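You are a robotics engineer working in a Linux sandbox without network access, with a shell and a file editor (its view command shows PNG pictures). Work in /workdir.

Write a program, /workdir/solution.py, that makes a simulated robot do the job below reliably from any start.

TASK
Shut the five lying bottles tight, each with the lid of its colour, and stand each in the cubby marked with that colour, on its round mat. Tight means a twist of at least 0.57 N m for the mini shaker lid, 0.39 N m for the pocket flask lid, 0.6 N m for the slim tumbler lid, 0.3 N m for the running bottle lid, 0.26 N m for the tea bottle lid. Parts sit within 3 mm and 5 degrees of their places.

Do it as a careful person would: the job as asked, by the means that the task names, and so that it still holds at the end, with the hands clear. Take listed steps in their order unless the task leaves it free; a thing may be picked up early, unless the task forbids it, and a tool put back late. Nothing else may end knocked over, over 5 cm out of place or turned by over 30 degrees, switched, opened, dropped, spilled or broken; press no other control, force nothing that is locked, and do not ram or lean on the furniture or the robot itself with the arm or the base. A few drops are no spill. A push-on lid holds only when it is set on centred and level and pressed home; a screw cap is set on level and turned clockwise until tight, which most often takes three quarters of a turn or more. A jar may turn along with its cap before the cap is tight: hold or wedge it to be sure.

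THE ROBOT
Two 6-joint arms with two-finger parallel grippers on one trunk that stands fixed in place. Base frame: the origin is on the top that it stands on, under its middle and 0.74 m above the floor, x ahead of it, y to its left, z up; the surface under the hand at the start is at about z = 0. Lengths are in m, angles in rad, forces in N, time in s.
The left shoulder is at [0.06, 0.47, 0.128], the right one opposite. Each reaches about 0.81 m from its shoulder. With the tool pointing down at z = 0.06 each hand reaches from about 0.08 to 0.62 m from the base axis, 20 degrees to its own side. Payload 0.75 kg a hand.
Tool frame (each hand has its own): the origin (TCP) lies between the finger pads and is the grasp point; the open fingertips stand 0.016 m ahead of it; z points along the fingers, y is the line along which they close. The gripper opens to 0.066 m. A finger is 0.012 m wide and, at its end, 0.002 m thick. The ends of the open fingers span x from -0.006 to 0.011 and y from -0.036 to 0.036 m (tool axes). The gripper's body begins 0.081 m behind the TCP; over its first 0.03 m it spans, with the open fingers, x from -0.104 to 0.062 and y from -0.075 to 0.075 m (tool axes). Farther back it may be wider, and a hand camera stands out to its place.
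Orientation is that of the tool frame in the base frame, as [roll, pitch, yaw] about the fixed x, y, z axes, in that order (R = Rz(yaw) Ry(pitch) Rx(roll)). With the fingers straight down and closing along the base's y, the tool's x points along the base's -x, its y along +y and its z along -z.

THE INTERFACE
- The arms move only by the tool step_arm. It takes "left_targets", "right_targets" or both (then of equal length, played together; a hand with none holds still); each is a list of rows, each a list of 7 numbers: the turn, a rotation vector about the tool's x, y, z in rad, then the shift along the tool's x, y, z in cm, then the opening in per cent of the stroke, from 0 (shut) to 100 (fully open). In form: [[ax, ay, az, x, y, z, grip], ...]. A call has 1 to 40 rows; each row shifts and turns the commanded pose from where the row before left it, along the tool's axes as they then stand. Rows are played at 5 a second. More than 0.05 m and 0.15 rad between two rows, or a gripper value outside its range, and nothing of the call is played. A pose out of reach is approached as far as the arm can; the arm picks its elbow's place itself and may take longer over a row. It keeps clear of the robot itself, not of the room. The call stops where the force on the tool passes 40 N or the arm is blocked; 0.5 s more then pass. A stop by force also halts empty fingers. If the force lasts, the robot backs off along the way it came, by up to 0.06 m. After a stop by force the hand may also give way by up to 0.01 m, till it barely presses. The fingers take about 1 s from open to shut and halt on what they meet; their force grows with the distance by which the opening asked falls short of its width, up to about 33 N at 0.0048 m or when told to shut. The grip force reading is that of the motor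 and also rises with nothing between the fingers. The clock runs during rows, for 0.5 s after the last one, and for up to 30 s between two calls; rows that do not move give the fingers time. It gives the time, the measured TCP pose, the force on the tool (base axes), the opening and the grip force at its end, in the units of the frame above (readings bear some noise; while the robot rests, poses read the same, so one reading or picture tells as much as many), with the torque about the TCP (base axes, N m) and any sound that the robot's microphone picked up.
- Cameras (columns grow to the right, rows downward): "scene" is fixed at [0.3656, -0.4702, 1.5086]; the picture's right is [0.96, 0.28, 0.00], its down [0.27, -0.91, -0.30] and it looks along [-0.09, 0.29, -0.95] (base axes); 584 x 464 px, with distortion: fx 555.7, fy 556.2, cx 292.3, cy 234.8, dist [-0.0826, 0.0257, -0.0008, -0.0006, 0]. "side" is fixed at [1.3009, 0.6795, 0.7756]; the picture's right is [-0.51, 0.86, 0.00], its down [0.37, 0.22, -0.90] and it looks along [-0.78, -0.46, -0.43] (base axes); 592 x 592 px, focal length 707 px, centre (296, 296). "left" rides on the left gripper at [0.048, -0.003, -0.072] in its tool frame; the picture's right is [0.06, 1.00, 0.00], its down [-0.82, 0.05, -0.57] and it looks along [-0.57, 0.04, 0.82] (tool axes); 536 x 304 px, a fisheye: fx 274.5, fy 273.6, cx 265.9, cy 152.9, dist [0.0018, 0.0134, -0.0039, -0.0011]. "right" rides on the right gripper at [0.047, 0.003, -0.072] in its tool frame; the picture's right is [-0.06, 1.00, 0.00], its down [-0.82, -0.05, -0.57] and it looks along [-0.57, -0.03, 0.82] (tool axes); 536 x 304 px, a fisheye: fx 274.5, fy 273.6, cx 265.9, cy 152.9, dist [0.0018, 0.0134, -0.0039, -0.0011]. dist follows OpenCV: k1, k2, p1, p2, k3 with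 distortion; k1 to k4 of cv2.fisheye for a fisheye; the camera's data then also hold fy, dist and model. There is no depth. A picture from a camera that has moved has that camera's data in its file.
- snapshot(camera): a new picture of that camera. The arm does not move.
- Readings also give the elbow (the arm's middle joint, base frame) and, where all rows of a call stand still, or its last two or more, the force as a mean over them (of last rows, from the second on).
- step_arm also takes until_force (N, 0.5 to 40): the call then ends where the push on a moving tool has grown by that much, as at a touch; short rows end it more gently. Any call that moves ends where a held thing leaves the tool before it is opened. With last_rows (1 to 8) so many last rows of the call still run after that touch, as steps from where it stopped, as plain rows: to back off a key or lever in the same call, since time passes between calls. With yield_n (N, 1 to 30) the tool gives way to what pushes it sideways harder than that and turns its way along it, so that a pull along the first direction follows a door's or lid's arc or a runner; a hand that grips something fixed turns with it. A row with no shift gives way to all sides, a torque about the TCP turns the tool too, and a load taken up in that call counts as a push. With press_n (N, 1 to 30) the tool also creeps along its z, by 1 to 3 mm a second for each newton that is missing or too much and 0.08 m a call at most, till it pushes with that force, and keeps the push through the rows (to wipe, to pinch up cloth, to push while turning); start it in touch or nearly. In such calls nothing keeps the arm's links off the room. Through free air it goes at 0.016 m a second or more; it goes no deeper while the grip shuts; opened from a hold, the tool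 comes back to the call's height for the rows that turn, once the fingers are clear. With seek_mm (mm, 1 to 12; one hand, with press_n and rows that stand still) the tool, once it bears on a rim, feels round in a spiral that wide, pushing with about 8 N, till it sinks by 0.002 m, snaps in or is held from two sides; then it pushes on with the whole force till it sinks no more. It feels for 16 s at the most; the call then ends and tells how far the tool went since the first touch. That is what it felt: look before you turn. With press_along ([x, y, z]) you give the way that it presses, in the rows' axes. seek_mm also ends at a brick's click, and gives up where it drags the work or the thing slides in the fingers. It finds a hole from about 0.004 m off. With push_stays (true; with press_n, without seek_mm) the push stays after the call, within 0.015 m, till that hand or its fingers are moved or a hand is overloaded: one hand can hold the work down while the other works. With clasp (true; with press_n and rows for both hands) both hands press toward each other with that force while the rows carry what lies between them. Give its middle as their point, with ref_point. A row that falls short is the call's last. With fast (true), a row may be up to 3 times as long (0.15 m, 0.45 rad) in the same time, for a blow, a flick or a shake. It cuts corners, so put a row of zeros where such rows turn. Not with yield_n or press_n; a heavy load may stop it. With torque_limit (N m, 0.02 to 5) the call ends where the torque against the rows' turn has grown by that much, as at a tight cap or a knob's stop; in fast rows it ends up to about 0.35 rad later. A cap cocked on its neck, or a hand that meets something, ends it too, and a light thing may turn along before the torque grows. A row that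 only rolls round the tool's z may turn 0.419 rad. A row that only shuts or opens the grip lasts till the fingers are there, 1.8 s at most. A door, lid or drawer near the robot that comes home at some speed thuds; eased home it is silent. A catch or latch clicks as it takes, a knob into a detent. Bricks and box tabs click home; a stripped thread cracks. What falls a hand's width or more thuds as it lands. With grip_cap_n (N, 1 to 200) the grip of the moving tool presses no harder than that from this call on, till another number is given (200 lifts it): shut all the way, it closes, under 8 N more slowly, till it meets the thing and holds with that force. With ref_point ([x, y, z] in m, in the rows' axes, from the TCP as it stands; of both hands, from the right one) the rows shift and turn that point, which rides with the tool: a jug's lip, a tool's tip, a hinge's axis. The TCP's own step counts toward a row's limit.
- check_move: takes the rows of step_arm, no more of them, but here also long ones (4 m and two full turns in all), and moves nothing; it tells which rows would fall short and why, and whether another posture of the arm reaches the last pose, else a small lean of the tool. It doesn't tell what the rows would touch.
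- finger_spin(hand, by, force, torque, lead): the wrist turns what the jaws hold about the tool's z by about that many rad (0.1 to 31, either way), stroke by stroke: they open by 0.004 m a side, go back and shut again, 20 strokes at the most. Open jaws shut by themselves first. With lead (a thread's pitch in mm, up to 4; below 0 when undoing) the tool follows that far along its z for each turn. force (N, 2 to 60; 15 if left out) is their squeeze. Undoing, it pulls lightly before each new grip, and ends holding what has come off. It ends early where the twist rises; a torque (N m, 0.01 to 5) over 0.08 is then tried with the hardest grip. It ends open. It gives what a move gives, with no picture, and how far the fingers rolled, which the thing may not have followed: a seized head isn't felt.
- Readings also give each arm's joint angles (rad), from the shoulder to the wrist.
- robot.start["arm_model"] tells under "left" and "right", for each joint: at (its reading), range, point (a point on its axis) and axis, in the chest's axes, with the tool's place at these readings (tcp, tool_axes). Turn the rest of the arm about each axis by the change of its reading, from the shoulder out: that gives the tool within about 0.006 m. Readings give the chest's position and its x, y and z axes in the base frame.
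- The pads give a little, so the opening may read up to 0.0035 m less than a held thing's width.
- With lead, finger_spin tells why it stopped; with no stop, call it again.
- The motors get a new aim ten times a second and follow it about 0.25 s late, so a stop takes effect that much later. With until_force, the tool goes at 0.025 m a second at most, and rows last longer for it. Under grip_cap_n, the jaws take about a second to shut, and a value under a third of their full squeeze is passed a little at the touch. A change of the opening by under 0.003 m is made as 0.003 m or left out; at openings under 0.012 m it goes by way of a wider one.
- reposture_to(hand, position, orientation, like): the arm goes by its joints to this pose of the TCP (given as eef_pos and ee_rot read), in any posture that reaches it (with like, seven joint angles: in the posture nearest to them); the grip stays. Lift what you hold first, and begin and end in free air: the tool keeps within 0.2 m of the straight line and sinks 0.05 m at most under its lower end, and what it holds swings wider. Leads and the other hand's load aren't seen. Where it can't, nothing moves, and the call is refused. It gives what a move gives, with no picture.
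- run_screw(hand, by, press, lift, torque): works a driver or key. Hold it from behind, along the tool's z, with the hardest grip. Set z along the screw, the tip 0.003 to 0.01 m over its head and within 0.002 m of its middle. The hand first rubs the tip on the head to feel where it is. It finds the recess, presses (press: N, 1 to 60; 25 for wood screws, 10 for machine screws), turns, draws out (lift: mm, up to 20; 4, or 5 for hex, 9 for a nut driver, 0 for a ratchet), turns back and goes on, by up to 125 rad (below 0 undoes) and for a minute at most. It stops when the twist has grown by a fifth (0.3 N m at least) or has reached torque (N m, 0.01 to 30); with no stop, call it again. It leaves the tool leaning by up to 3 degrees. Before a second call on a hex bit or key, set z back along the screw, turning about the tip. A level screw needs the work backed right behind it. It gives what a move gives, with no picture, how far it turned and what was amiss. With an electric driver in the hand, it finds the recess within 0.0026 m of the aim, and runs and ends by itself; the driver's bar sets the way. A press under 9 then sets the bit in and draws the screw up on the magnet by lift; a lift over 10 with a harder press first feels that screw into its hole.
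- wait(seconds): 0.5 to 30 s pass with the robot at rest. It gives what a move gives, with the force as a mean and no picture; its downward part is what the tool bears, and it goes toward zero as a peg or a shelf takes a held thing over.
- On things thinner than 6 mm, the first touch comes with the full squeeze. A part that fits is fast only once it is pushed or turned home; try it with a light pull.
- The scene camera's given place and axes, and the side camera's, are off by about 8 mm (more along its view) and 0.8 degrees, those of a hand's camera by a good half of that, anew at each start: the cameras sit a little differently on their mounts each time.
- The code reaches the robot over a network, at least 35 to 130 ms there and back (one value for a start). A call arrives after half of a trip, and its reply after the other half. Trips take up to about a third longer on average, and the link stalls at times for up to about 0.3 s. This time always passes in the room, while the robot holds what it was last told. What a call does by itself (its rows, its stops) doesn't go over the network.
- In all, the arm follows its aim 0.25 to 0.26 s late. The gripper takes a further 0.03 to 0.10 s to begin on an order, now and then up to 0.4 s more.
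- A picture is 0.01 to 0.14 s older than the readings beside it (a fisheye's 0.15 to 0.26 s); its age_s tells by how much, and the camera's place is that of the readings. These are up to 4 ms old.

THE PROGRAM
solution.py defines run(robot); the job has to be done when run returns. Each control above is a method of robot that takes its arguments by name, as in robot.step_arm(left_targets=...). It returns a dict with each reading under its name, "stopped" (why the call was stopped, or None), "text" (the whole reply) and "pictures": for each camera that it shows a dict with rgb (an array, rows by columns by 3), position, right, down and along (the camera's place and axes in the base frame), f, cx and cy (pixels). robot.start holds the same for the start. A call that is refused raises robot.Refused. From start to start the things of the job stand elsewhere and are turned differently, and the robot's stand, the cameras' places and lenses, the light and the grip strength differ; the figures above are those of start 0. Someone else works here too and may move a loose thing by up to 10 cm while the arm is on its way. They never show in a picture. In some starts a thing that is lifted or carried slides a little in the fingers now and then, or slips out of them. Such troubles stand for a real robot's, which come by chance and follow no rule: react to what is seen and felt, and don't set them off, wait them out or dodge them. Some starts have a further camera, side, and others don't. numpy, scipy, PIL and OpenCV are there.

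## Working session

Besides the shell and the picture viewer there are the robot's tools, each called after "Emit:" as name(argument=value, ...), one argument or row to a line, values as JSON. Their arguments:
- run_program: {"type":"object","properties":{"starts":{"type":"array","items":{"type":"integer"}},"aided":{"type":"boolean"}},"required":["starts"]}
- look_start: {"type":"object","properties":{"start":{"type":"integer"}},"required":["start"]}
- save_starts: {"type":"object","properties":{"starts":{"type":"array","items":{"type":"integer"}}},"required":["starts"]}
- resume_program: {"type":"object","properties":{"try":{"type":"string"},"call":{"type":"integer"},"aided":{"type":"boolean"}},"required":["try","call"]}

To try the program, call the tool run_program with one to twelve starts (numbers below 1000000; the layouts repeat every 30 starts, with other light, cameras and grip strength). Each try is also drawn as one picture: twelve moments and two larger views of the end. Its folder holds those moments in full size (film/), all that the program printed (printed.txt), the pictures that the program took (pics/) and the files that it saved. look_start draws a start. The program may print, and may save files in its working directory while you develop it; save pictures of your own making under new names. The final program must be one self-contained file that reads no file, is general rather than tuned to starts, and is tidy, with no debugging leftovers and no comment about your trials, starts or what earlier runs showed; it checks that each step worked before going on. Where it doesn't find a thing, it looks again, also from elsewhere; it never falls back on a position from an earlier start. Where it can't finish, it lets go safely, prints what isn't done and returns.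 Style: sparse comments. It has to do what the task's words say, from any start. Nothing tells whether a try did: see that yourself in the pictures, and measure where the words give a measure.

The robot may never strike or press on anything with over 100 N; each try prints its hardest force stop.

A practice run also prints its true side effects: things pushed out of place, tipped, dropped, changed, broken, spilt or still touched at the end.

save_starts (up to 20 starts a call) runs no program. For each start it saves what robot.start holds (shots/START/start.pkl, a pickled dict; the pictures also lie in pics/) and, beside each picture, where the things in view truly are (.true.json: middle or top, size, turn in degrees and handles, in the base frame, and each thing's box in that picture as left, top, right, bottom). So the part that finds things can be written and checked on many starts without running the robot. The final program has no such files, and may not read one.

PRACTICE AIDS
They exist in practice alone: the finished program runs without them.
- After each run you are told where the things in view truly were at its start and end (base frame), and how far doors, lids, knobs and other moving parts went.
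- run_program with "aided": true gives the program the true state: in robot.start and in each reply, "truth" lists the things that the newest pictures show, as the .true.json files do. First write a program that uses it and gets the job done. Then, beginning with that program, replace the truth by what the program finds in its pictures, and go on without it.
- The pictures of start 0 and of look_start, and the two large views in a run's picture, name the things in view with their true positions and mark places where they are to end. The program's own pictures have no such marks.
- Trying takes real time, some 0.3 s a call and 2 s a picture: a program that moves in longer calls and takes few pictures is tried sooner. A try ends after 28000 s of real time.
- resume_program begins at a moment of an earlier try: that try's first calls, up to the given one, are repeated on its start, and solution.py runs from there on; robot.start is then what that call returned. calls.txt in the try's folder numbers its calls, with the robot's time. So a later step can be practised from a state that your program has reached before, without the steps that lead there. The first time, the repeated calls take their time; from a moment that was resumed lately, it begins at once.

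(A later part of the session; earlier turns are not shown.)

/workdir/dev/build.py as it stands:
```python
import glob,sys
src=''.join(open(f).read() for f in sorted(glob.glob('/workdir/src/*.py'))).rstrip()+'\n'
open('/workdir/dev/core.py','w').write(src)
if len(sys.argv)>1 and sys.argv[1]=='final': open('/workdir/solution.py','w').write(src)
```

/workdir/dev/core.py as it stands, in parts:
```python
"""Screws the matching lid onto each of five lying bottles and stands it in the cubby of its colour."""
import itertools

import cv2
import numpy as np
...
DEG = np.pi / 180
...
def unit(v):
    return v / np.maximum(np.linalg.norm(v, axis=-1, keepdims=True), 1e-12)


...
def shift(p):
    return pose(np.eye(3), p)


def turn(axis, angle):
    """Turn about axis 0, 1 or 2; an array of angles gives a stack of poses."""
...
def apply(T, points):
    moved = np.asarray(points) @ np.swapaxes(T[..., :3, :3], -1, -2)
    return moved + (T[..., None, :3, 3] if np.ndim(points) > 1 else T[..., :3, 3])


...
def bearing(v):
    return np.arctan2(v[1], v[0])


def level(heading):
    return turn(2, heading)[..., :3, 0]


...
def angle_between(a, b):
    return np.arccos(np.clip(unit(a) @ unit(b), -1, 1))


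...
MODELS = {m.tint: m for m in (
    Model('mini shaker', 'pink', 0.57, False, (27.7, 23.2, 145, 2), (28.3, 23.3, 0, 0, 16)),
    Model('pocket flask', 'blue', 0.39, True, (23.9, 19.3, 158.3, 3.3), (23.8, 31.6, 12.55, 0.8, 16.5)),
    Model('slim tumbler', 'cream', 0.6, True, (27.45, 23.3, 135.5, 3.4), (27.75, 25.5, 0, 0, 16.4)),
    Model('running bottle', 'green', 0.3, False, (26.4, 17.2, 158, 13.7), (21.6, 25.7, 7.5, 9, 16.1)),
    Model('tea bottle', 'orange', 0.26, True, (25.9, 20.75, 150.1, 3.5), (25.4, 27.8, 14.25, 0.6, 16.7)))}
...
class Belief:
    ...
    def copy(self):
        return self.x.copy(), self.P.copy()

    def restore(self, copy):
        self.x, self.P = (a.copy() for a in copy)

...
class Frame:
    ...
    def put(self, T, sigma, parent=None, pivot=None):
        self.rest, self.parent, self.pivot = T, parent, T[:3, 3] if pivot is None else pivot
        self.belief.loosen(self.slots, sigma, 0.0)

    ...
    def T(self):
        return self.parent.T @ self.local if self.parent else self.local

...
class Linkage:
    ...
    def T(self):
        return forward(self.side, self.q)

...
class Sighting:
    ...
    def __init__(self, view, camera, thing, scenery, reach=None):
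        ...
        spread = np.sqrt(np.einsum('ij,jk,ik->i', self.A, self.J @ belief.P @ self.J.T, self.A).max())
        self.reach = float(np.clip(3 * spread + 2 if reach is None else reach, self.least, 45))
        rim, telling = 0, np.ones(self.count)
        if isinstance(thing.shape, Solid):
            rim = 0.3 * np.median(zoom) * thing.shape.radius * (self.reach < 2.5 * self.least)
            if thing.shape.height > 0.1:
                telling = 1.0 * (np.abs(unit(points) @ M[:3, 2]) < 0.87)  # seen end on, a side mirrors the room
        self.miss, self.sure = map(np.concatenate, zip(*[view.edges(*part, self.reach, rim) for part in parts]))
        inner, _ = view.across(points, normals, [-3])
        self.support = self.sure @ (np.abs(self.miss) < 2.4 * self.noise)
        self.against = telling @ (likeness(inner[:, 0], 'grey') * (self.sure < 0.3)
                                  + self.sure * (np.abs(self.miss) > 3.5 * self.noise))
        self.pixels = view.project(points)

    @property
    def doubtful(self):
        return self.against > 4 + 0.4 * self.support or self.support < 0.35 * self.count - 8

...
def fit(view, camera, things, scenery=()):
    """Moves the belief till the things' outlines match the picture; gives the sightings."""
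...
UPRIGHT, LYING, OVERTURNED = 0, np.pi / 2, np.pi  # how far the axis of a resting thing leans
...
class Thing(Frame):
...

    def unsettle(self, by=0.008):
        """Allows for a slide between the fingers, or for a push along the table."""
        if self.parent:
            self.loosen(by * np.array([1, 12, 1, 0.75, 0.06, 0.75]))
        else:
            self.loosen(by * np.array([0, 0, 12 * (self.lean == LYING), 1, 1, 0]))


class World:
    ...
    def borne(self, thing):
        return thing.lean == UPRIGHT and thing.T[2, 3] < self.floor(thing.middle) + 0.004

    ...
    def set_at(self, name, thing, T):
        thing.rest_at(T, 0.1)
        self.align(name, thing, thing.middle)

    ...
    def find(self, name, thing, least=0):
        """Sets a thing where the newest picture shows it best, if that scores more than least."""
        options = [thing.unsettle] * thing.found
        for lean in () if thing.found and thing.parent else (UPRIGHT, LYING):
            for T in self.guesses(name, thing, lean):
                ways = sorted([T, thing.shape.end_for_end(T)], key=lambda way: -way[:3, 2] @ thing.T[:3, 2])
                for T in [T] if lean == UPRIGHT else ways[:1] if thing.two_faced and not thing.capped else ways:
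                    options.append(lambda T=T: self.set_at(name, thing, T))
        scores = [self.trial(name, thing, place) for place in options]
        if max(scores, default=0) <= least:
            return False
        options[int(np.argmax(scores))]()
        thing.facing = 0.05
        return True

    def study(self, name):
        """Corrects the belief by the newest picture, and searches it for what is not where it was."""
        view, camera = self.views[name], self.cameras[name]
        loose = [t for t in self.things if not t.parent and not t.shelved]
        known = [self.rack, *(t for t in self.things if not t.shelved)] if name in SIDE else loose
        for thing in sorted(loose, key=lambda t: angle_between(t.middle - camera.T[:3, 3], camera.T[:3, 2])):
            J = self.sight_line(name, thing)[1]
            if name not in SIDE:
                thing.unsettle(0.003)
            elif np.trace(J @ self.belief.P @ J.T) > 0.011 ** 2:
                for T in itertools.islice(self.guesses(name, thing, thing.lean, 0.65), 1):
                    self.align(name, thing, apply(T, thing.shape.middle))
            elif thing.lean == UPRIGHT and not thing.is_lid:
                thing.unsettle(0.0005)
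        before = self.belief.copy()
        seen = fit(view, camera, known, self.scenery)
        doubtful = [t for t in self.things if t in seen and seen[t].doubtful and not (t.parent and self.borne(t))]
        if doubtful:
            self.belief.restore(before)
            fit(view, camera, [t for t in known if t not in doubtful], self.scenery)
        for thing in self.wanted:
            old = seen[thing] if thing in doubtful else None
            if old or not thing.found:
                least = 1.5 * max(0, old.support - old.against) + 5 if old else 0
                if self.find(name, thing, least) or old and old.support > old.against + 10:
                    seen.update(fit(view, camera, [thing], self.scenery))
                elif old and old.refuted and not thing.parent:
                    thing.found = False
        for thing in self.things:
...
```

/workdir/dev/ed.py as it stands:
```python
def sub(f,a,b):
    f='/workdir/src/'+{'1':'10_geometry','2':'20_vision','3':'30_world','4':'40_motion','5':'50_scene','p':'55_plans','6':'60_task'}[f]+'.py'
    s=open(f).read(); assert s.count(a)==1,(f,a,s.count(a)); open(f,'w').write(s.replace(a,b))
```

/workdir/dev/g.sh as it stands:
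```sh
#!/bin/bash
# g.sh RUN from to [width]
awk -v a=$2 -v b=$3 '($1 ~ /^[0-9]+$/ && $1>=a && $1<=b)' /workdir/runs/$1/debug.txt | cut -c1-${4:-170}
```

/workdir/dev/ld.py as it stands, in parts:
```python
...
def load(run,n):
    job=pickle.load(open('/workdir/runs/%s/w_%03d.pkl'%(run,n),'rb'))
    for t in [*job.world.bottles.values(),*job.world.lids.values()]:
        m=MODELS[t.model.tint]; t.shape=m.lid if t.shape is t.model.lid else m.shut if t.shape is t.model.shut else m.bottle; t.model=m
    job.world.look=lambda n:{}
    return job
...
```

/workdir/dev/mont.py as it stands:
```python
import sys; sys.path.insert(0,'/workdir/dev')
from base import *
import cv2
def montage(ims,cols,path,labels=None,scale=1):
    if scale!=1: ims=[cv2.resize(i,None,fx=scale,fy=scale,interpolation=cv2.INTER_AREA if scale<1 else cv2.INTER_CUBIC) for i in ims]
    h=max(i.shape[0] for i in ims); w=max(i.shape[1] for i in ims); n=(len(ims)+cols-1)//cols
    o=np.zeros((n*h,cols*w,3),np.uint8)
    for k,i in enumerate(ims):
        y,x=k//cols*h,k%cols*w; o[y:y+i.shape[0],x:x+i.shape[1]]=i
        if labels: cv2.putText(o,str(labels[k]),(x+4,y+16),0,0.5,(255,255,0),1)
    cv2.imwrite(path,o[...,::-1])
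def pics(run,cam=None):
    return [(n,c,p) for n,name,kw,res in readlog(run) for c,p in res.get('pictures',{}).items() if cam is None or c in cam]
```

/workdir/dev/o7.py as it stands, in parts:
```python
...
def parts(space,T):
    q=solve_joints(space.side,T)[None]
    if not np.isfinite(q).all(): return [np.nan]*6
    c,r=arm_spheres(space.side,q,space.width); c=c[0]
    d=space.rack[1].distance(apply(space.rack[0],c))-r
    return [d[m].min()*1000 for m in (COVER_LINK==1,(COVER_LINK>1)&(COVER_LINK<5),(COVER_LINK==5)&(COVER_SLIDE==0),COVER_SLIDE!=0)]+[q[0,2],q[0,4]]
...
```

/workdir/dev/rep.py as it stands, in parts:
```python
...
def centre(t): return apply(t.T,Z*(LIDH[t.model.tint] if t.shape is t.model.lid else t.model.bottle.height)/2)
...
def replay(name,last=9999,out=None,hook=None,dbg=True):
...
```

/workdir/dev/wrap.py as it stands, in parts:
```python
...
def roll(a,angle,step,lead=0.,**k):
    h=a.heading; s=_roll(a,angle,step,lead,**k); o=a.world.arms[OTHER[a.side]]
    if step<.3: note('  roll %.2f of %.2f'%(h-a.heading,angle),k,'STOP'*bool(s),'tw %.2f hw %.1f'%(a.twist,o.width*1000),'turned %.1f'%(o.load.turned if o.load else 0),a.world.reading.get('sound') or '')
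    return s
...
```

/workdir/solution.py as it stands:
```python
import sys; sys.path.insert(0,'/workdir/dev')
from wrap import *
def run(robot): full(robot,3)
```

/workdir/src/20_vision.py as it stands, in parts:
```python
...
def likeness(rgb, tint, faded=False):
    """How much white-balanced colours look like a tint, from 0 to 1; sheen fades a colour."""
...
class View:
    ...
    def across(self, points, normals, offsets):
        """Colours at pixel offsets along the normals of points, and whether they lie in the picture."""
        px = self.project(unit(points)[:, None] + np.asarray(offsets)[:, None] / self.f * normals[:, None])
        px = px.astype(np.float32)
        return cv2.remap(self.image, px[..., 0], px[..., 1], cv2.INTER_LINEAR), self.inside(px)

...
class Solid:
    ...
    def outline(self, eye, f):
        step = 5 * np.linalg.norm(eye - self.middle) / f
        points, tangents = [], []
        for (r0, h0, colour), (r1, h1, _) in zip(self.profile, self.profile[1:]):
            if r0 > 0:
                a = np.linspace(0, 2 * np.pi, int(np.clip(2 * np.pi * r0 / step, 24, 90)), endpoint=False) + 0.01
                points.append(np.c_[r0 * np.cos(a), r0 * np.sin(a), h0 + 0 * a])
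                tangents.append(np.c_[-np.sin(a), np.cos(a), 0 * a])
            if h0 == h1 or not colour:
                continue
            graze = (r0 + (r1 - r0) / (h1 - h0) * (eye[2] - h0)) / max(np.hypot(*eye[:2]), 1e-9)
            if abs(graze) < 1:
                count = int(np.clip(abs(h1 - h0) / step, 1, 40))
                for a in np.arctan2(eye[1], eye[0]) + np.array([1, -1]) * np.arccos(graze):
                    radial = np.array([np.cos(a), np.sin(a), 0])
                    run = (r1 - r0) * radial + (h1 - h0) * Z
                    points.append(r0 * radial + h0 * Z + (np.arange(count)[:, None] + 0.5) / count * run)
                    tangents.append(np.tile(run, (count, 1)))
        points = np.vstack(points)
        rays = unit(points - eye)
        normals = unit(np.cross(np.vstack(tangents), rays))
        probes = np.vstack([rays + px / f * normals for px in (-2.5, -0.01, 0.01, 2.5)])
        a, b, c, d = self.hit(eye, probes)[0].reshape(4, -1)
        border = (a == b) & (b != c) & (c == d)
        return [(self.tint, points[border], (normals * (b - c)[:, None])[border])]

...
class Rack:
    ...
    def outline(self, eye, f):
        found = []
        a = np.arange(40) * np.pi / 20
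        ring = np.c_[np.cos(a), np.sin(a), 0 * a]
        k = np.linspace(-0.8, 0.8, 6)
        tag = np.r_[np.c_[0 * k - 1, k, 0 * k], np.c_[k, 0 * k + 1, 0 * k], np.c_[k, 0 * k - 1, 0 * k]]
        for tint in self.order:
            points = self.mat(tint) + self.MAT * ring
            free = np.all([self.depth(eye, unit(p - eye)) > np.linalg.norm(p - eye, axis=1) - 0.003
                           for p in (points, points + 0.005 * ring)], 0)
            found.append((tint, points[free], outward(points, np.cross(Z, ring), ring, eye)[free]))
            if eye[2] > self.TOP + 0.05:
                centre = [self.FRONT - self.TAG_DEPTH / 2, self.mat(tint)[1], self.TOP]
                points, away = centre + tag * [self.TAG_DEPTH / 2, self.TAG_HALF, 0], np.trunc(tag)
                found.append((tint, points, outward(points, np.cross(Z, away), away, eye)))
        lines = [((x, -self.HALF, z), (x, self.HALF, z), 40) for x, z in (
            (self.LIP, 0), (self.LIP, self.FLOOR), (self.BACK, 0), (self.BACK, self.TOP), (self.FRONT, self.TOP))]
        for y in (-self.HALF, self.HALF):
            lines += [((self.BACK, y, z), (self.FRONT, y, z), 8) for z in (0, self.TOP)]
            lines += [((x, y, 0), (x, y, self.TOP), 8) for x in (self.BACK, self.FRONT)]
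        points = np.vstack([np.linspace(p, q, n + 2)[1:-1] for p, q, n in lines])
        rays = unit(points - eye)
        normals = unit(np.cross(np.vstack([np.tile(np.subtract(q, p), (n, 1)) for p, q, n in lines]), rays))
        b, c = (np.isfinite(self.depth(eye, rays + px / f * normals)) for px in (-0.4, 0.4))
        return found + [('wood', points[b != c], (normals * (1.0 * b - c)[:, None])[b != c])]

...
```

View /workdir/pics/m.png

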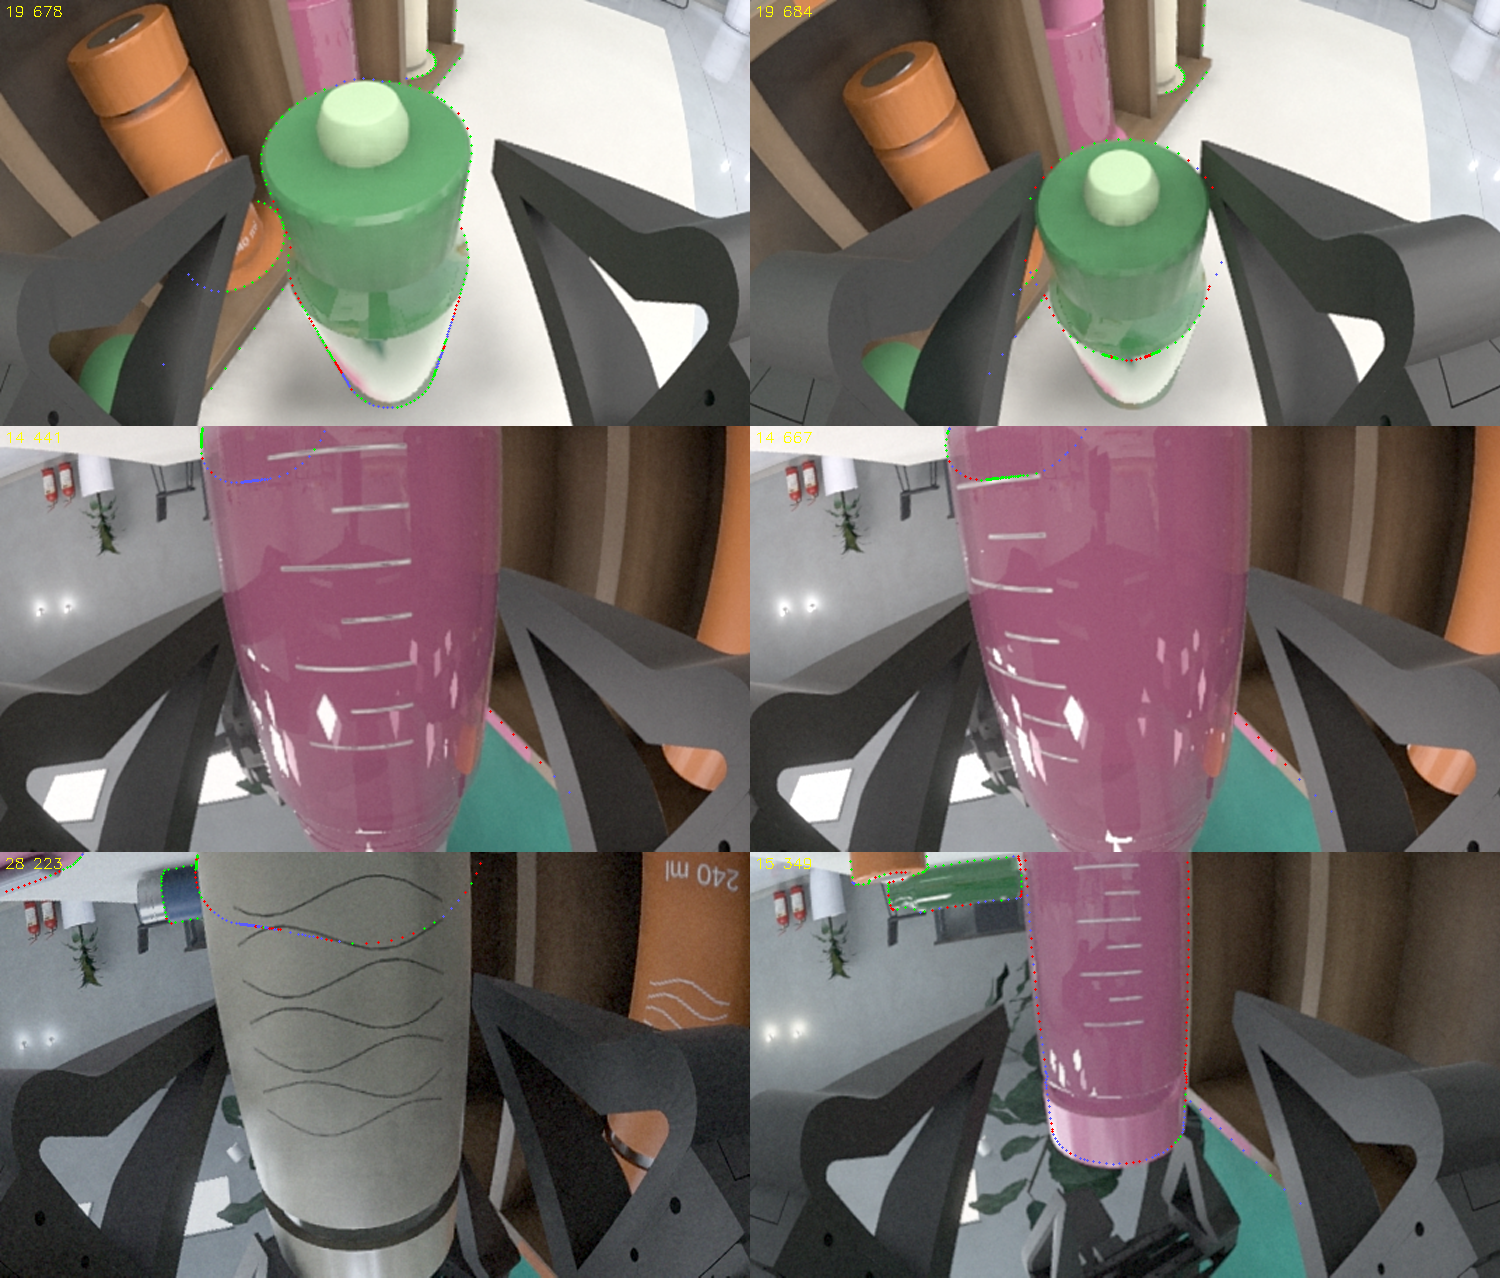

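```bash
cd /workdir/dev; cp -r ../src /tmp/src_before_ctx10; R=028_start1019,028_start4014,028_start9028,028_start3015,028_start2021,028_start5023; time OMP_NUM_THREADS=1 python3 rep.py $R; for r in ${R//,/ }; do cp ../runs/$r/rep.txt /tmp/rep_old_$r.txt; done
```

```text
blS cubby  n 15 sup 0.95 ag 0.01 worst ag/sup 0.04  xy med 0.6 p90 1.5 max 1.7  z 0.2+-0.0 tilt rms 0.0 max 0.0
crS cubby  n 18 sup 0.98 ag 0.00 worst ag/sup 0.00  xy med 0.8 p90 1.2 max 1.3  z -0.3+-0.0 tilt rms 0.0 max 0.0
grS cubby  n 16 sup 0.78 ag 0.02 worst ag/sup 0.03  xy med 0.6 p90 0.7 max 1.0  z 0.0+-0.0 tilt rms 0.0 max 0.0
orS cubby  n 19 sup 0.91 ag 0.03 worst ag/sup 0.08  xy med 0.7 p90 0.9 max 1.0  z 0.1+-0.0 tilt rms 0.0 max 0.0
piS cubby  n 12 sup 0.92 ag 0.00 worst ag/sup 0.02  xy med 0.5 p90 0.9 max 1.7  z -0.5+-0.0 tilt rms 0.0 max 0.0
bl  hand   n 30 sup 0.72 ag 0.01 worst ag/sup 0.32  xy med 1.0 p90 1.8 max 2.3  z 0.3+-0.6 tilt rms 0.7 max 2.8
blL hand   n 24 sup 0.80 ag 0.01 worst ag/sup 0.03  xy med 0.9 p90 1.9 max 2.3  z 0.2+-0.5 tilt rms 0.8 max 1.5
blS hand   n 47 sup 0.89 ag 0.02 worst ag/sup 0.12  xy med 0.7 p90 1.3 max 2.0  z 0.8+-0.6 tilt rms 0.4 max 0.8
cr  hand   n 30 sup 0.61 ag 0.02 worst ag/sup 0.19  xy med 1.0 p90 1.4 max 3.5  z 0.3+-0.6 tilt rms 0.7 max 1.4
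crL hand   n 24 sup 0.68 ag 0.03 worst ag/sup 0.13  xy med 0.9 p90 1.3 max 2.2  z -1.1+-0.7 tilt rms 0.8 max 1.7
crS hand   n 40 sup 0.90 ag 0.01 worst ag/sup 0.10  xy med 0.9 p90 1.6 max 2.1  z 0.0+-0.7 tilt rms 0.4 max 0.8
gr  hand   n 30 sup 0.69 ag 0.02 worst ag/sup 0.24  xy med 0.9 p90 2.7 max 3.3  z 0.8+-1.5 tilt rms 0.8 max 1.5
grL hand   n 32 sup 0.72 ag 0.02 worst ag/sup 0.09  xy med 1.1 p90 2.3 max 2.5  z 0.2+-1.0 tilt rms 0.7 max 2.7
grS hand   n 37 sup 0.75 ag 0.02 worst ag/sup 0.22  xy med 0.8 p90 1.5 max 15.4  z 0.4+-2.5 tilt rms 4.5 max 18.7
or  hand   n 30 sup 0.77 ag 0.00 worst ag/sup 0.03  xy med 0.8 p90 1.7 max 2.3  z 1.0+-0.7 tilt rms 0.5 max 0.8
orL hand   n 24 sup 0.89 ag 0.01 worst ag/sup 0.06  xy med 1.1 p90 1.7 max 2.4  z 0.1+-0.7 tilt rms 0.7 max 1.5
orS hand   n 41 sup 0.91 ag 0.02 worst ag/sup 0.08  xy med 0.6 p90 1.5 max 2.0  z -0.1+-0.9 tilt rms 0.5 max 0.9
pi  hand   n 32 sup 0.70 ag 0.03 worst ag/sup 0.29  xy med 0.8 p90 1.8 max 2.1  z -0.1+-1.0 tilt rms 0.8 max 1.9
piL hand   n 41 sup 0.75 ag 0.02 worst ag/sup 0.26  xy med 0.6 p90 1.2 max 2.4  z -0.6+-0.7 tilt rms 0.5 max 1.3
piS hand   n 33 sup 0.79 ag 0.02 worst ag/sup 0.06  xy med 0.7 p90 1.0 max 1.3  z -0.1+-0.7 tilt rms 0.4 max 0.7
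bl  lying  n 54 sup 0.91 ag 0.02 worst ag/sup 0.20  xy med 1.0 p90 1.9 max 2.3  z -0.1+-0.0 tilt rms 0.0 max 0.0
cr  lying  n 77 sup 0.78 ag 0.01 worst ag/sup 0.25  xy med 0.9 p90 1.7 max 2.3  z 0.5+-0.0 tilt rms 0.0 max 0.0
gr  lying  n 66 sup 0.90 ag 0.02 worst ag/sup 0.32  xy med 1.5 p90 2.9 max 3.8  z -0.6+-0.0 tilt rms 0.0 max 0.0
grS lying  n  2 sup 0.00 ag 0.16 worst ag/sup 4.40  xy med 382.5 p90 479.7 max 504.0  z 484.5+-245.5 tilt rms 156.8 max 166.0
or  lying  n 54 sup 0.89 ag 0.01 worst ag/sup 0.26  xy med 1.0 p90 1.9 max 3.6  z -0.1+-0.0 tilt rms 0.0 max 0.0
pi  lying  n 57 sup 0.81 ag 0.04 worst ag/sup 0.38  xy med 1.3 p90 2.6 max 8.3  z -0.3+-0.0 tilt rms 0.0 max 0.0
bl  table  n  6 sup 0.86 ag 0.01 worst ag/sup 0.05  xy med 1.2 p90 2.7 max 3.6  z 0.2+-0.0 tilt rms 0.0 max 0.0
blL table  n 43 sup 0.91 ag 0.01 worst ag/sup 0.11  xy med 0.7 p90 1.2 max 1.8  z 0.3+-0.0 tilt rms 0.0 max 0.0
blS table  n 30 sup 0.89 ag 0.02 worst ag/sup 0.11  xy med 0.7 p90 1.5 max 2.6  z 0.2+-0.0 tilt rms 0.0 max 0.0
cr  table  n  6 sup 0.71 ag 0.09 worst ag/sup 0.17  xy med 1.5 p90 2.7 max 2.8  z -0.2+-0.0 tilt rms 0.0 max 0.0
crL table  n 26 sup 0.79 ag 0.02 worst ag/sup 0.12  xy med 0.9 p90 1.9 max 2.5  z -0.5+-0.0 tilt rms 0.0 max 0.0
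crS table  n 32 sup 0.77 ag 0.03 worst ag/sup 0.32  xy med 1.0 p90 2.1 max 60.7  z -0.2+-7.0 tilt rms 15.9 max 90.0
gr  table  n  6 sup 0.64 ag 0.06 worst ag/sup 0.14  xy med 2.1 p90 3.2 max 3.4  z 0.0+-0.0 tilt rms 0.4 max 1.0
grL table  n 43 sup 0.86 ag 0.01 worst ag/sup 0.15  xy med 1.4 p90 2.7 max 3.5  z -0.6+-0.0 tilt rms 0.0 max 0.0
grS table  n 24 sup 0.68 ag 0.05 worst ag/sup 0.23  xy med 0.7 p90 1.4 max 5.0  z 0.0+-0.0 tilt rms 0.0 max 0.0
or  table  n  6 sup 0.75 ag 0.00 worst ag/sup 0.03  xy med 1.3 p90 3.5 max 4.1  z 0.1+-0.0 tilt rms 0.0 max 0.0
orL table  n 59 sup 0.89 ag 0.01 worst ag/sup 0.09  xy med 1.0 p90 1.8 max 2.1  z 0.3+-0.0 tilt rms 0.0 max 0.0
orS table  n 24 sup 0.81 ag 0.03 worst ag/sup 0.25  xy med 0.9 p90 3.2 max 6.3  z 0.1+-0.0 tilt rms 0.0 max 0.0
pi  table  n 16 sup 0.64 ag 0.03 worst ag/sup 0.35  xy med 1.5 p90 80.7 max 163.5  z -0.5+-14.8 tilt rms 31.8 max 90.0
piL table  n 69 sup 0.83 ag 0.01 worst ag/sup 0.23  xy med 0.8 p90 1.8 max 2.5  z -0.5+-0.0 tilt rms 0.0 max 0.0
piS table  n 27 sup 0.68 ag 0.05 worst ag/sup 3.39  xy med 1.1 p90 2.2 max 4.0  z -0.5+-0.0 tilt rms 0.0 max 0.0
t 118.3372802734375
real	1m58.890s
user	3m46.987s
sys	0m4.085s
```

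```bash
cd /workdir/dev; grep -n "Setback" ../runs/028_start5023/debug.txt | cut -c1-100; n=$(grep "Setback" ../runs/028_start5023/debug.txt | head -1 | cut -d' ' -f1); sh g.sh 028_start5023 $((n-25)) $((n+3)) 150; cat t5.py
```

```text
345:386 Setback: the left arm was stopped: stopped in row 4 (left hand): the force on the tool passe
361 look left d1.5 rack:31/2 orS*:168/0(12,13,1|15d) 
362   glide l [ 1.8  0.3  1.8 -0.2 -0.4 -0. ] q3 1.10
363   glide l [-0.1 -1.2 -2.4  0.1  0.2  0. ] q3 1.11
364   glide l [-1.4 -0.1 -1.5  0.2  0.3 -0.1] q3 1.11
366 look left d0.0 rack:15/1 orS*:167/0(10,9,0|11d) 
368 look left d0.1 orS*:180/0(5,2,-0|6d) 
369 > seat left
370 look left d0.3 rack:29/0 orS*:63/2(-1,-0,-1) 
371   glide l [-0.5 -0.2  0.5  0.  -0.1 -0. ] q3 0.84
372   glide l [-0.8 -0.2  2.8 -0.6  0.  -0.1] q3 0.86
372   off orS held [-0.8 -1.7]
373   glide l [ 0.4  0.4 -1.7  0.1 -0.  -0.4] q3 0.84
374 look left d0.2 rack:30/0 orS*:61/1(1,-0,-2) 
375   glide l [-0.8 -0.6  1.8 -0.1 -0.3  0.2] q3 0.86
375   off orS held [ 0.1 -0.6]
375 > release left
378 look left d0.8 rack:39/0 orS:89/5(-1,-2,0) 
378   off orS  [-1.7 -0.5]
378   off orS  [-1.7 -0.5]
379   glide l [ 1.9  0.5  0.5 -0.2 -0.2  0.1] q3 0.87
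380   glide l [-0.2 -0.   0.1 -0.  -0.2 -0. ] q3 0.87
382 look left d0.2 rack:39/0 orS:108/2(-1,-2,0) 
384 look left d0.7 rack:33/0 orS:110/2(-1,-2,0) 
384 > close_on left orS
385   glide l [ 6.3 -0.1  0.5 -0.   0.2  1.4] q3 0.86
386   event None stopped in row 4 (left hand): the force on the tool passed its limit at 40 N (the readings are from after the stop); the commanded po
386 Setback: the left arm was stopped: stopped in row 4 (left hand): the force on the tool passed its limit at 40 N (the readings are from after the s
386 Traceback (most recent call last):
386 > let_go
386 > free_hand right
387   glide r [-0.2  0.6 -2.7  0.1  0.5  0.4] q3 1.71
387 > free_hand left
388   glide l [-1.2  0.8  4.  -0.7 -0.4 -0.7] q3 0.75
from ld import *
for run,n,tint in (('028_start2021',119,'blue'),('028_start10022',101,'blue'),('028_start5023',343,'orange')):
    j=load(run,n); w=j.world; b=w.bottles[tint]; sc,(_,side,grip,h)=plan_shelving(w,b); print(run,'sc %.1f'%(sc*1000),side,'h %.1f'%(h/DEG),'pitch %.1f'%(-np.arcsin(grip[2,2])/DEG))
    place=shift(Z*HOVER)@cubby(w,b,h); room,way=plan_lane(w,side,b,grip,place,True); print(' lane %.1f'%(room*1000),way/[DEG,DEG,.001])
    sp=w.space(side,[b],b.shape.girth(grip[2,3]),(inverse(grip),b.shape)); P=lane(place,grip,way,np.linspace(.125,1,8)); print(' all',sp.rating(P,.6)*1000); sp.things=[]; print(' rack',sp.rating(P,.6)*1000,why(sp,P[-1]))
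    print(' final',why(w.space(side,[b],release_width(b,grip)),cubby(w,b,h)@grip))
```

```bash
cd /workdir/dev; cat aid.py | head -30; python3 - <<'E'
import glob,re,numpy as np
rows=[]
for f in glob.glob('../runs/028*/debug.txt'):
    prev=None
    for l in open(f):
        m=re.match(r'(\d+)\s+glide (.) \[(.*)\]',l)
        if m:
            d=np.array(m[3].split(),float); rows.append((f[12:-10],int(m[1]),np.hypot(*d[:2]),d[2],prev)); prev=np.hypot(*d[:2])
        else: prev=None
h=np.array([r[2] for r in rows]); print(len(h),np.percentile(h,[50,90,99,99.9]))
for r in rows:
    if r[2]>4 and r[4] and r[4]>3: print(r[0],r[1],'%.1f after %.1f z %.1f'%(r[2],r[4],r[3]))
E
```

```text
"""dev world initialised from the truth"""
from core import *
from base import Log
import pickle
np.set_printoptions(precision=2,suppress=True,linewidth=200)
COL={m.name:t for t,m in MODELS.items()}
def truth_frame(t):
    c=np.array(t['centre'],float)
    if 'lid' in t['name']: return MODELS[COL[t['name'][:-4]]].lid,shift([c[0],c[1],t['foot_top_z'][0]])
    b=MODELS[COL[t['name']]].bottle; T=turn(2,(t['yaw']-90)*DEG)@turn(1,t['tilt']*DEG)
    return b,shift(c-T[:3,2]*b.height/2)@T
def diff(A,B): return np.r_[(B[:3,3]-A[:3,3])*1000,rotvec(B[:3,:3]@A[:3,:3].T)/DEG]
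class Aid:
    def __init__(s,robot,rx,ry):
        s.robot=Log(robot); st=s.reading=robot.start; B=s.belief=Belief(); s.arms={h:Arm(s,h) for h in SIDE}; s.cams={}; s.white={}; s.things={}
        for t in st.get('truth',[]):
            sh,T=truth_frame(t); s.things[t['name']]=Frame(B,T,[0,0,.01*('lid' not in t['name']),.0005,.0005,0],shape=sh)
        s.rack=Frame(B,shift([rx,ry,0]),[0,0,.002,.001,.001,0],shape=Rack(['blue','green','orange','pink','cream']))
        for c,p in st['pictures'].items():
            v=View(p); s.white[c]=v.white
            if c in SIDE:
                tool=s.arms[c].tool; s.cams[c]=Frame(B,inverse(read_pose(st,c))@v.stated,[.3*DEG]*3+[.005]*3,tool); S,B.P=fit(v,s.cams[c],[tool])
            else: s.cams[c]=Frame(B,v.stated,[.6*DEG]*3+[.008]*3)
            S,B.P=fit(v,s.cams[c],[s.rack,*s.things.values()])
    def look(s,c,only=None):
        r=s.robot.snapshot(camera=c); s.truth={t['name']:t for t in r.get('truth',[])}; v=View(r['pictures'][c],s.white[c])
        T0=s.cams[c].T; S,s.belief.P=fit(v,s.cams[c],only or [s.rack,*s.things.values()])
        print(s.robot.n,'look',c,'innov',diff(T0,s.cams[c].T),' '.join('%s%s:%d/%d'%(getattr(t.shape,'tint','rack')[:2],'L'*int(getattr(t.shape,'height',1)<.05),x.support,x.against) for t,x in S.items() if x.support+x.against>8))
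        if S: np.save('dbg_%03d.npy'%s.robot.n,np.vstack([np.c_[x.pixels,np.where(x.sure<.3,0,1+(np.abs(x.miss)>1))] for x in S.values()]))
        return S
3787 [1.         2.15406592 4.11893156 9.03013452]
start2021 138 5.6 after 5.6 z 1.6
start2021 139 5.6 after 5.6 z 1.7
start4014 447 4.5 after 4.4 z -0.9
start4014 448 4.6 after 4.5 z 2.0
start4014 678 10.9 after 10.5 z 22.5
```

```bash
cd /workdir/dev; cat > v1.py <<'E'
from rep import *
import sys
from mont import montage
ims=[];names=[]
def draw(v,x,tag):
    im=(255*(v.rgb/255.)**.7).astype(np.uint8); im=cv2.resize(im,None,fx=1.4,fy=1.4,interpolation=cv2.INTER_CUBIC)
    for (a,b),s,m in zip(x.pixels,x.sure,x.miss): cv2.circle(im,(int((a+.5)*1.4),int((b+.5)*1.4)),2,(90,90,255) if s<.3 else (0,255,0) if abs(m)<2.4*x.noise else (255,0,0),-1)
    ims.append(im); names.append(tag)
for spec in sys.argv[1].split(','):
    run,n,tint=spec.split(':'); n=int(n); f='/tmp/v1_%s_%d.pkl'%(run,n)
    import os
    if not os.path.exists(f):
        def hook(k,name,w,truth):
            if k==n:
                r=w.robot; w.robot=None; pickle.dump((w,name,truth),open(f,'wb')); w.robot=r
        replay(run,n,None,hook,False)
    w,name,truth=pickle.load(open(f,'rb'))
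    for t in [*w.bottles.values(),*w.lids.values()]:
        m=MODELS[t.model.tint]; t.shape=m.lid if t.shape is t.model.lid else m.shut if t.shape is t.model.shut else m.bottle; t.model=m
    b=w.bottles[tint]; T0=b.T; saved=w.belief.copy()
    x=fit(w.views[name],w.cameras[name],[b],w.scenery)[b]
    print(spec,'fit',x.count,'%.0f/%.0f'%(x.support,x.against),'noise %.2f'%x.noise,'moved',(b.T-T0)[:3,3]*1000,'doubtful',x.doubtful); print(' miss',np.percentile(x.miss[x.sure>.3],[10,25,50,75,90]) if (x.sure>.3).any() else '', (x.sure>.3).sum())
    draw(w.views[name],x,spec+' fit'); w.belief.restore(saved)
    x=w.study(name)[b]; tr=truth.get(b.name)
    print(' study',x.count,'%.0f/%.0f'%(x.support,x.against),'moved',(b.T-T0)[:3,3]*1000,'turned %.1f'%(angle_between(b.T[:3,2],T0[:3,2])/DEG),'err',tr and (centre(b)-tr['centre'])*1000,b.found)
    draw(w.views[name],x,'study')
montage(ims,2,'/workdir/pics/m.png',names)
E
OMP_NUM_THREADS=1 python3 v1.py 028_start3015:349:pink,028_start4014:441:pink,028_start9028:223:cream,028_start1019:684:green
```

```text
028_start3015:349:pink fit 114 55/2 noise 0.77 moved [-1.2 -1.4  0. ] doubtful False
 miss [-0.3  0.3  0.8  1.2  1.5] 59
 study 112 11/31 moved [ 0. -0.  0.] turned 0.0 err [ 1.4 -5.  -0.5] True
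028_start4014:441:pink fit 88 47/9 noise 1.02 moved [1.1 0.1 0. ] doubtful False
 miss [-0.7  0.5  1.1  2.6  3.5] 72
 study 72 27/0 moved [ 28.  233.7  27.7] turned 90.0 err [ 15.6 161.2 -45.3] True
028_start9028:223:cream fit 123 59/13 noise 1.00 moved [ 0.1 -3.5  0. ] doubtful False
 miss [-2.2 -1.7 -1.5 -1.3 -0.5] 84
 study 104 38/1 moved [ 10.  126.1  27.8] turned 90.0 err [  5.7  58.  -40.3] True
028_start1019:684:green fit 157 38/16 noise 0.76 moved [ 0.1 -4.6 -1.2] doubtful True
 miss [-3.8 -2.9 -2.  -1.3 -0.4] 92
 study 132 114/2 moved [-18.9  22.9  -6.4] turned 15.3 err [-6.4  6.6 10.3] True
```

View /workdir/pics/m.png

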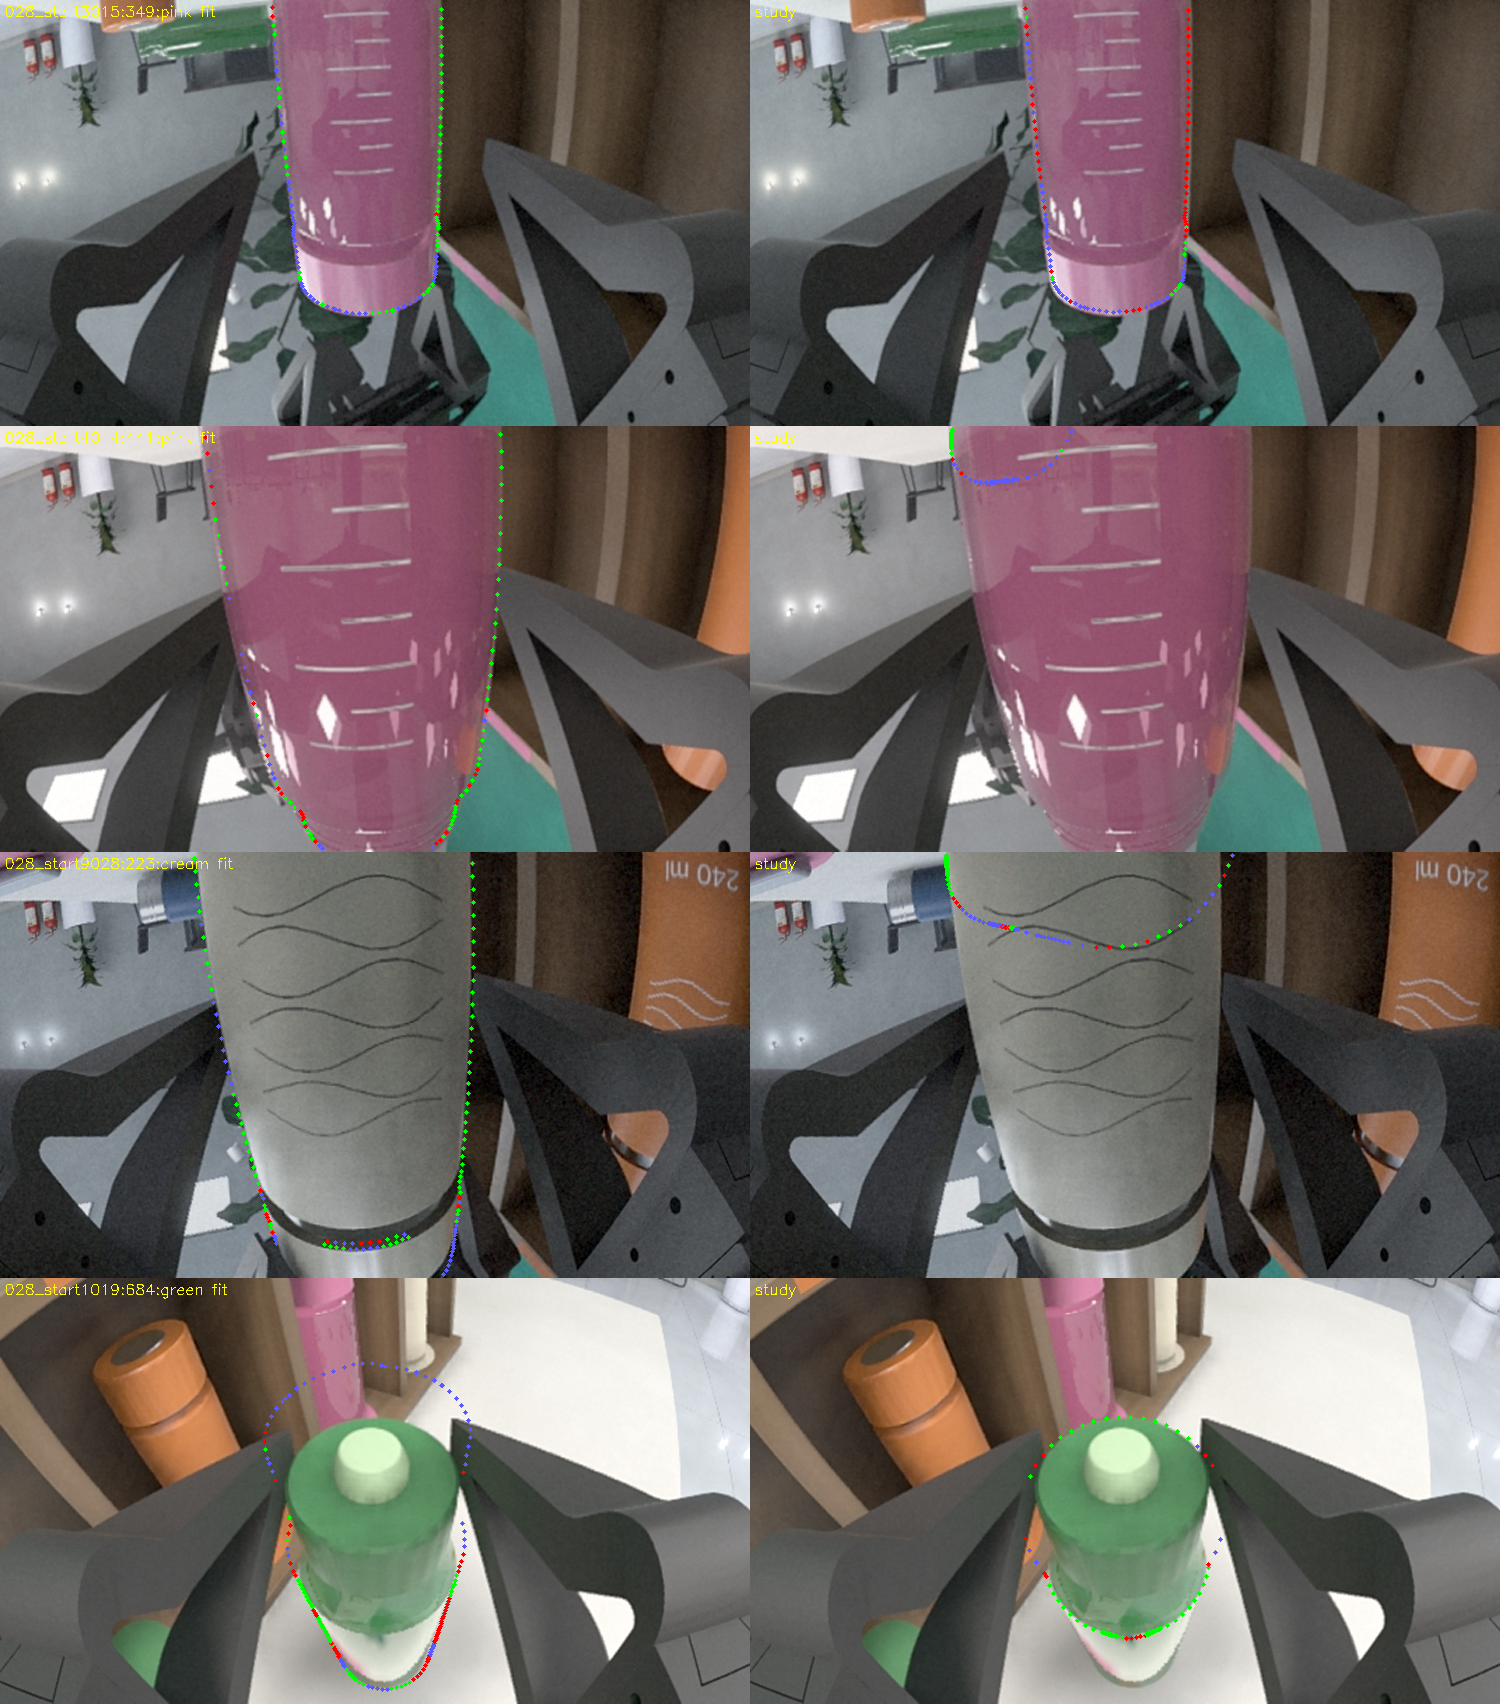

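```bash
cd /workdir/dev; python3 - <<'E'
from ed import sub
# silhouettes spaced by their length in the picture
sub('2','''                count = int(np.clip(abs(h1 - h0) / step, 1, 40))
                for a in np.arctan2(eye[1], eye[0]) + np.array([1, -1]) * np.arccos(graze):
                    radial = np.array([np.cos(a), np.sin(a), 0])
                    run = (r1 - r0) * radial + (h1 - h0) * Z
                    points.append(r0 * radial + h0 * Z + (np.arange(count)[:, None] + 0.5) / count * run)
''','''                for radial in level(bearing(eye) + np.array([1, -1]) * np.arccos(graze)):
                    start, run = r0 * radial + h0 * Z, (r1 - r0) * radial + (h1 - h0) * Z
                    count = int(np.clip(angle_between(start - eye, start + run - eye) * f / 4, 1, 40))
                    points.append(start + (np.arange(count)[:, None] + 0.5) / count * run)
''')
sub('2','''            (self.LIP, 0), (self.LIP, self.FLOOR), (self.BACK, 0), (self.BACK, self.TOP), (self.FRONT, self.TOP))]''',
'''            (self.LIP, 0), (self.LIP, self.FLOOR), (self.BACK, 0), (self.BACK, self.TOP))]''')
sub('3','''        inner, _ = view.across(points, normals, [-3])
        self.support = self.sure @ (np.abs(self.miss) < 2.4 * self.noise)
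        self.against = telling @ (likeness(inner[:, 0], 'grey') * (self.sure < 0.3)
                                  + self.sure * (np.abs(self.miss) > 3.5 * self.noise))
''','''        inner, outer = view.across(points, normals, [-3, 5 * self.noise])[0].swapaxes(0, 1)
        wrong = np.maximum(telling * likeness(inner, 'grey'), likeness(outer, parts[-1][2]) * (len(parts) == 1))
        self.support = self.sure @ (np.abs(self.miss) < 2.4 * self.noise)
        self.against = wrong @ (self.sure < 0.3) + (telling * self.sure) @ (np.abs(self.miss) > 3.5 * self.noise)
''')
sub('5','''        options = [thing.unsettle] * thing.found
        for lean in () if thing.found and thing.parent else (UPRIGHT, LYING):
''','''        held = thing.found and thing.parent
        options = [partial(thing.slip_to, T) for T in thing.slips()] if held else [thing.unsettle] * thing.found
        for lean in () if held else (UPRIGHT, LYING):
''')
sub('5','''                    options.append(lambda T=T: self.set_at(name, thing, T))''','''                    options.append(partial(self.set_at, name, thing, T))''')
sub('1','''import itertools
''','''import itertools
from functools import partial
''')
sub('5','''    def unsettle(self, by=0.008):
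''','''    def slips(self):
        """Poses in the hand to which its weight may have slid or swung it."""
        T, down = self.local, unit(-self.parent.T[2, :3] * [1, 0, 1])
        sense = np.sign(np.cross(apply(T, self.shape.middle), down)[1])
        return [turn(1, sense * swing) @ T for swing in (0.15, 0.3, 0.5)] + [
            shift(slide * down) @ T for slide in np.arange(0, 0.033, 0.008)]

    def slip_to(self, T):
        self.put(T, [0.3 * DEG, 2.5 * DEG, 0.3 * DEG, 0.003, 0.0003, 0.003], self.parent, np.zeros(3))

    def unsettle(self, by=0.008):
''')
sub('5','''        before = self.belief.copy()
        seen = fit(view, camera, known, self.scenery)
        doubtful = [t for t in self.things if t in seen and seen[t].doubtful and not (t.parent and self.borne(t))]
        if doubtful:
            self.belief.restore(before)
            fit(view, camera, [t for t in known if t not in doubtful], self.scenery)
''','''        seen = self.match(name, known)
        doubtful = [t for t in self.things if t in seen and seen[t].doubtful and not (t.parent and self.borne(t))]
''')
sub('5','''    def study(self, name):
''','''    def match(self, name, known):
        """Fits things to the newest picture together, or else one by one, leaving out those that disagree."""
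        before, picture = self.belief.copy(), (self.views[name], self.cameras[name])
        seen = fit(*picture, known, self.scenery)
        if any(sighting.doubtful for thing, sighting in seen.items() if thing is not self.rack):
            self.belief.restore(before)
            for thing in sorted(seen, key=lambda thing: -seen[thing].count):
                before = self.belief.copy()
                seen.update(fit(*picture, [thing], self.scenery))
                if seen[thing].doubtful:
                    self.belief.restore(before)
        return seen

    def study(self, name):
''')
E
python3 build.py; OMP_NUM_THREADS=1 python3 v1.py 028_start3015:349:pink,028_start4014:441:pink,028_start9028:223:cream,028_start1019:684:green
```

```text
028_start3015:349:pink fit 112 54/2 noise 0.77 moved [-1.2 -1.4  0. ] doubtful False
 miss [-0.4  0.3  0.8  1.2  1.5] 60
 study 112 55/2 moved [-2.4  2.1  0. ] turned 0.0 err [-1.1 -2.9 -0.5] True
028_start4014:441:pink fit 86 51/6 noise 1.03 moved [ 1.2 -0.3  0. ] doubtful False
 miss [-1.5  0.1  0.8  1.8  3.1] 69
 study 86 48/9 moved [ 1.1 -0.1  0. ] turned 0.0 err [-2.9 -0.5 -0.5] True
028_start9028:223:cream fit 114 55/16 noise 1.03 moved [ 0.  -3.5  0. ] doubtful False
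 miss [-2.1 -1.7 -1.5 -1.2 -1. ] 77
 study 114 54/17 moved [ 0.3 -3.8  0. ] turned 0.0 err [ 1.5 -4.4 -0.3] True
028_start1019:684:green fit 122 30/20 noise 0.86 moved [ 0.1 -4.5 -0.5] doubtful True
 miss [-3.9 -3.2 -2.  -1.2 -0.2] 64
 study 89 67/0 moved [ -2.4  -1.4 -19.1] turned 0.9 err [-1.1 -1.   0.3] True
```

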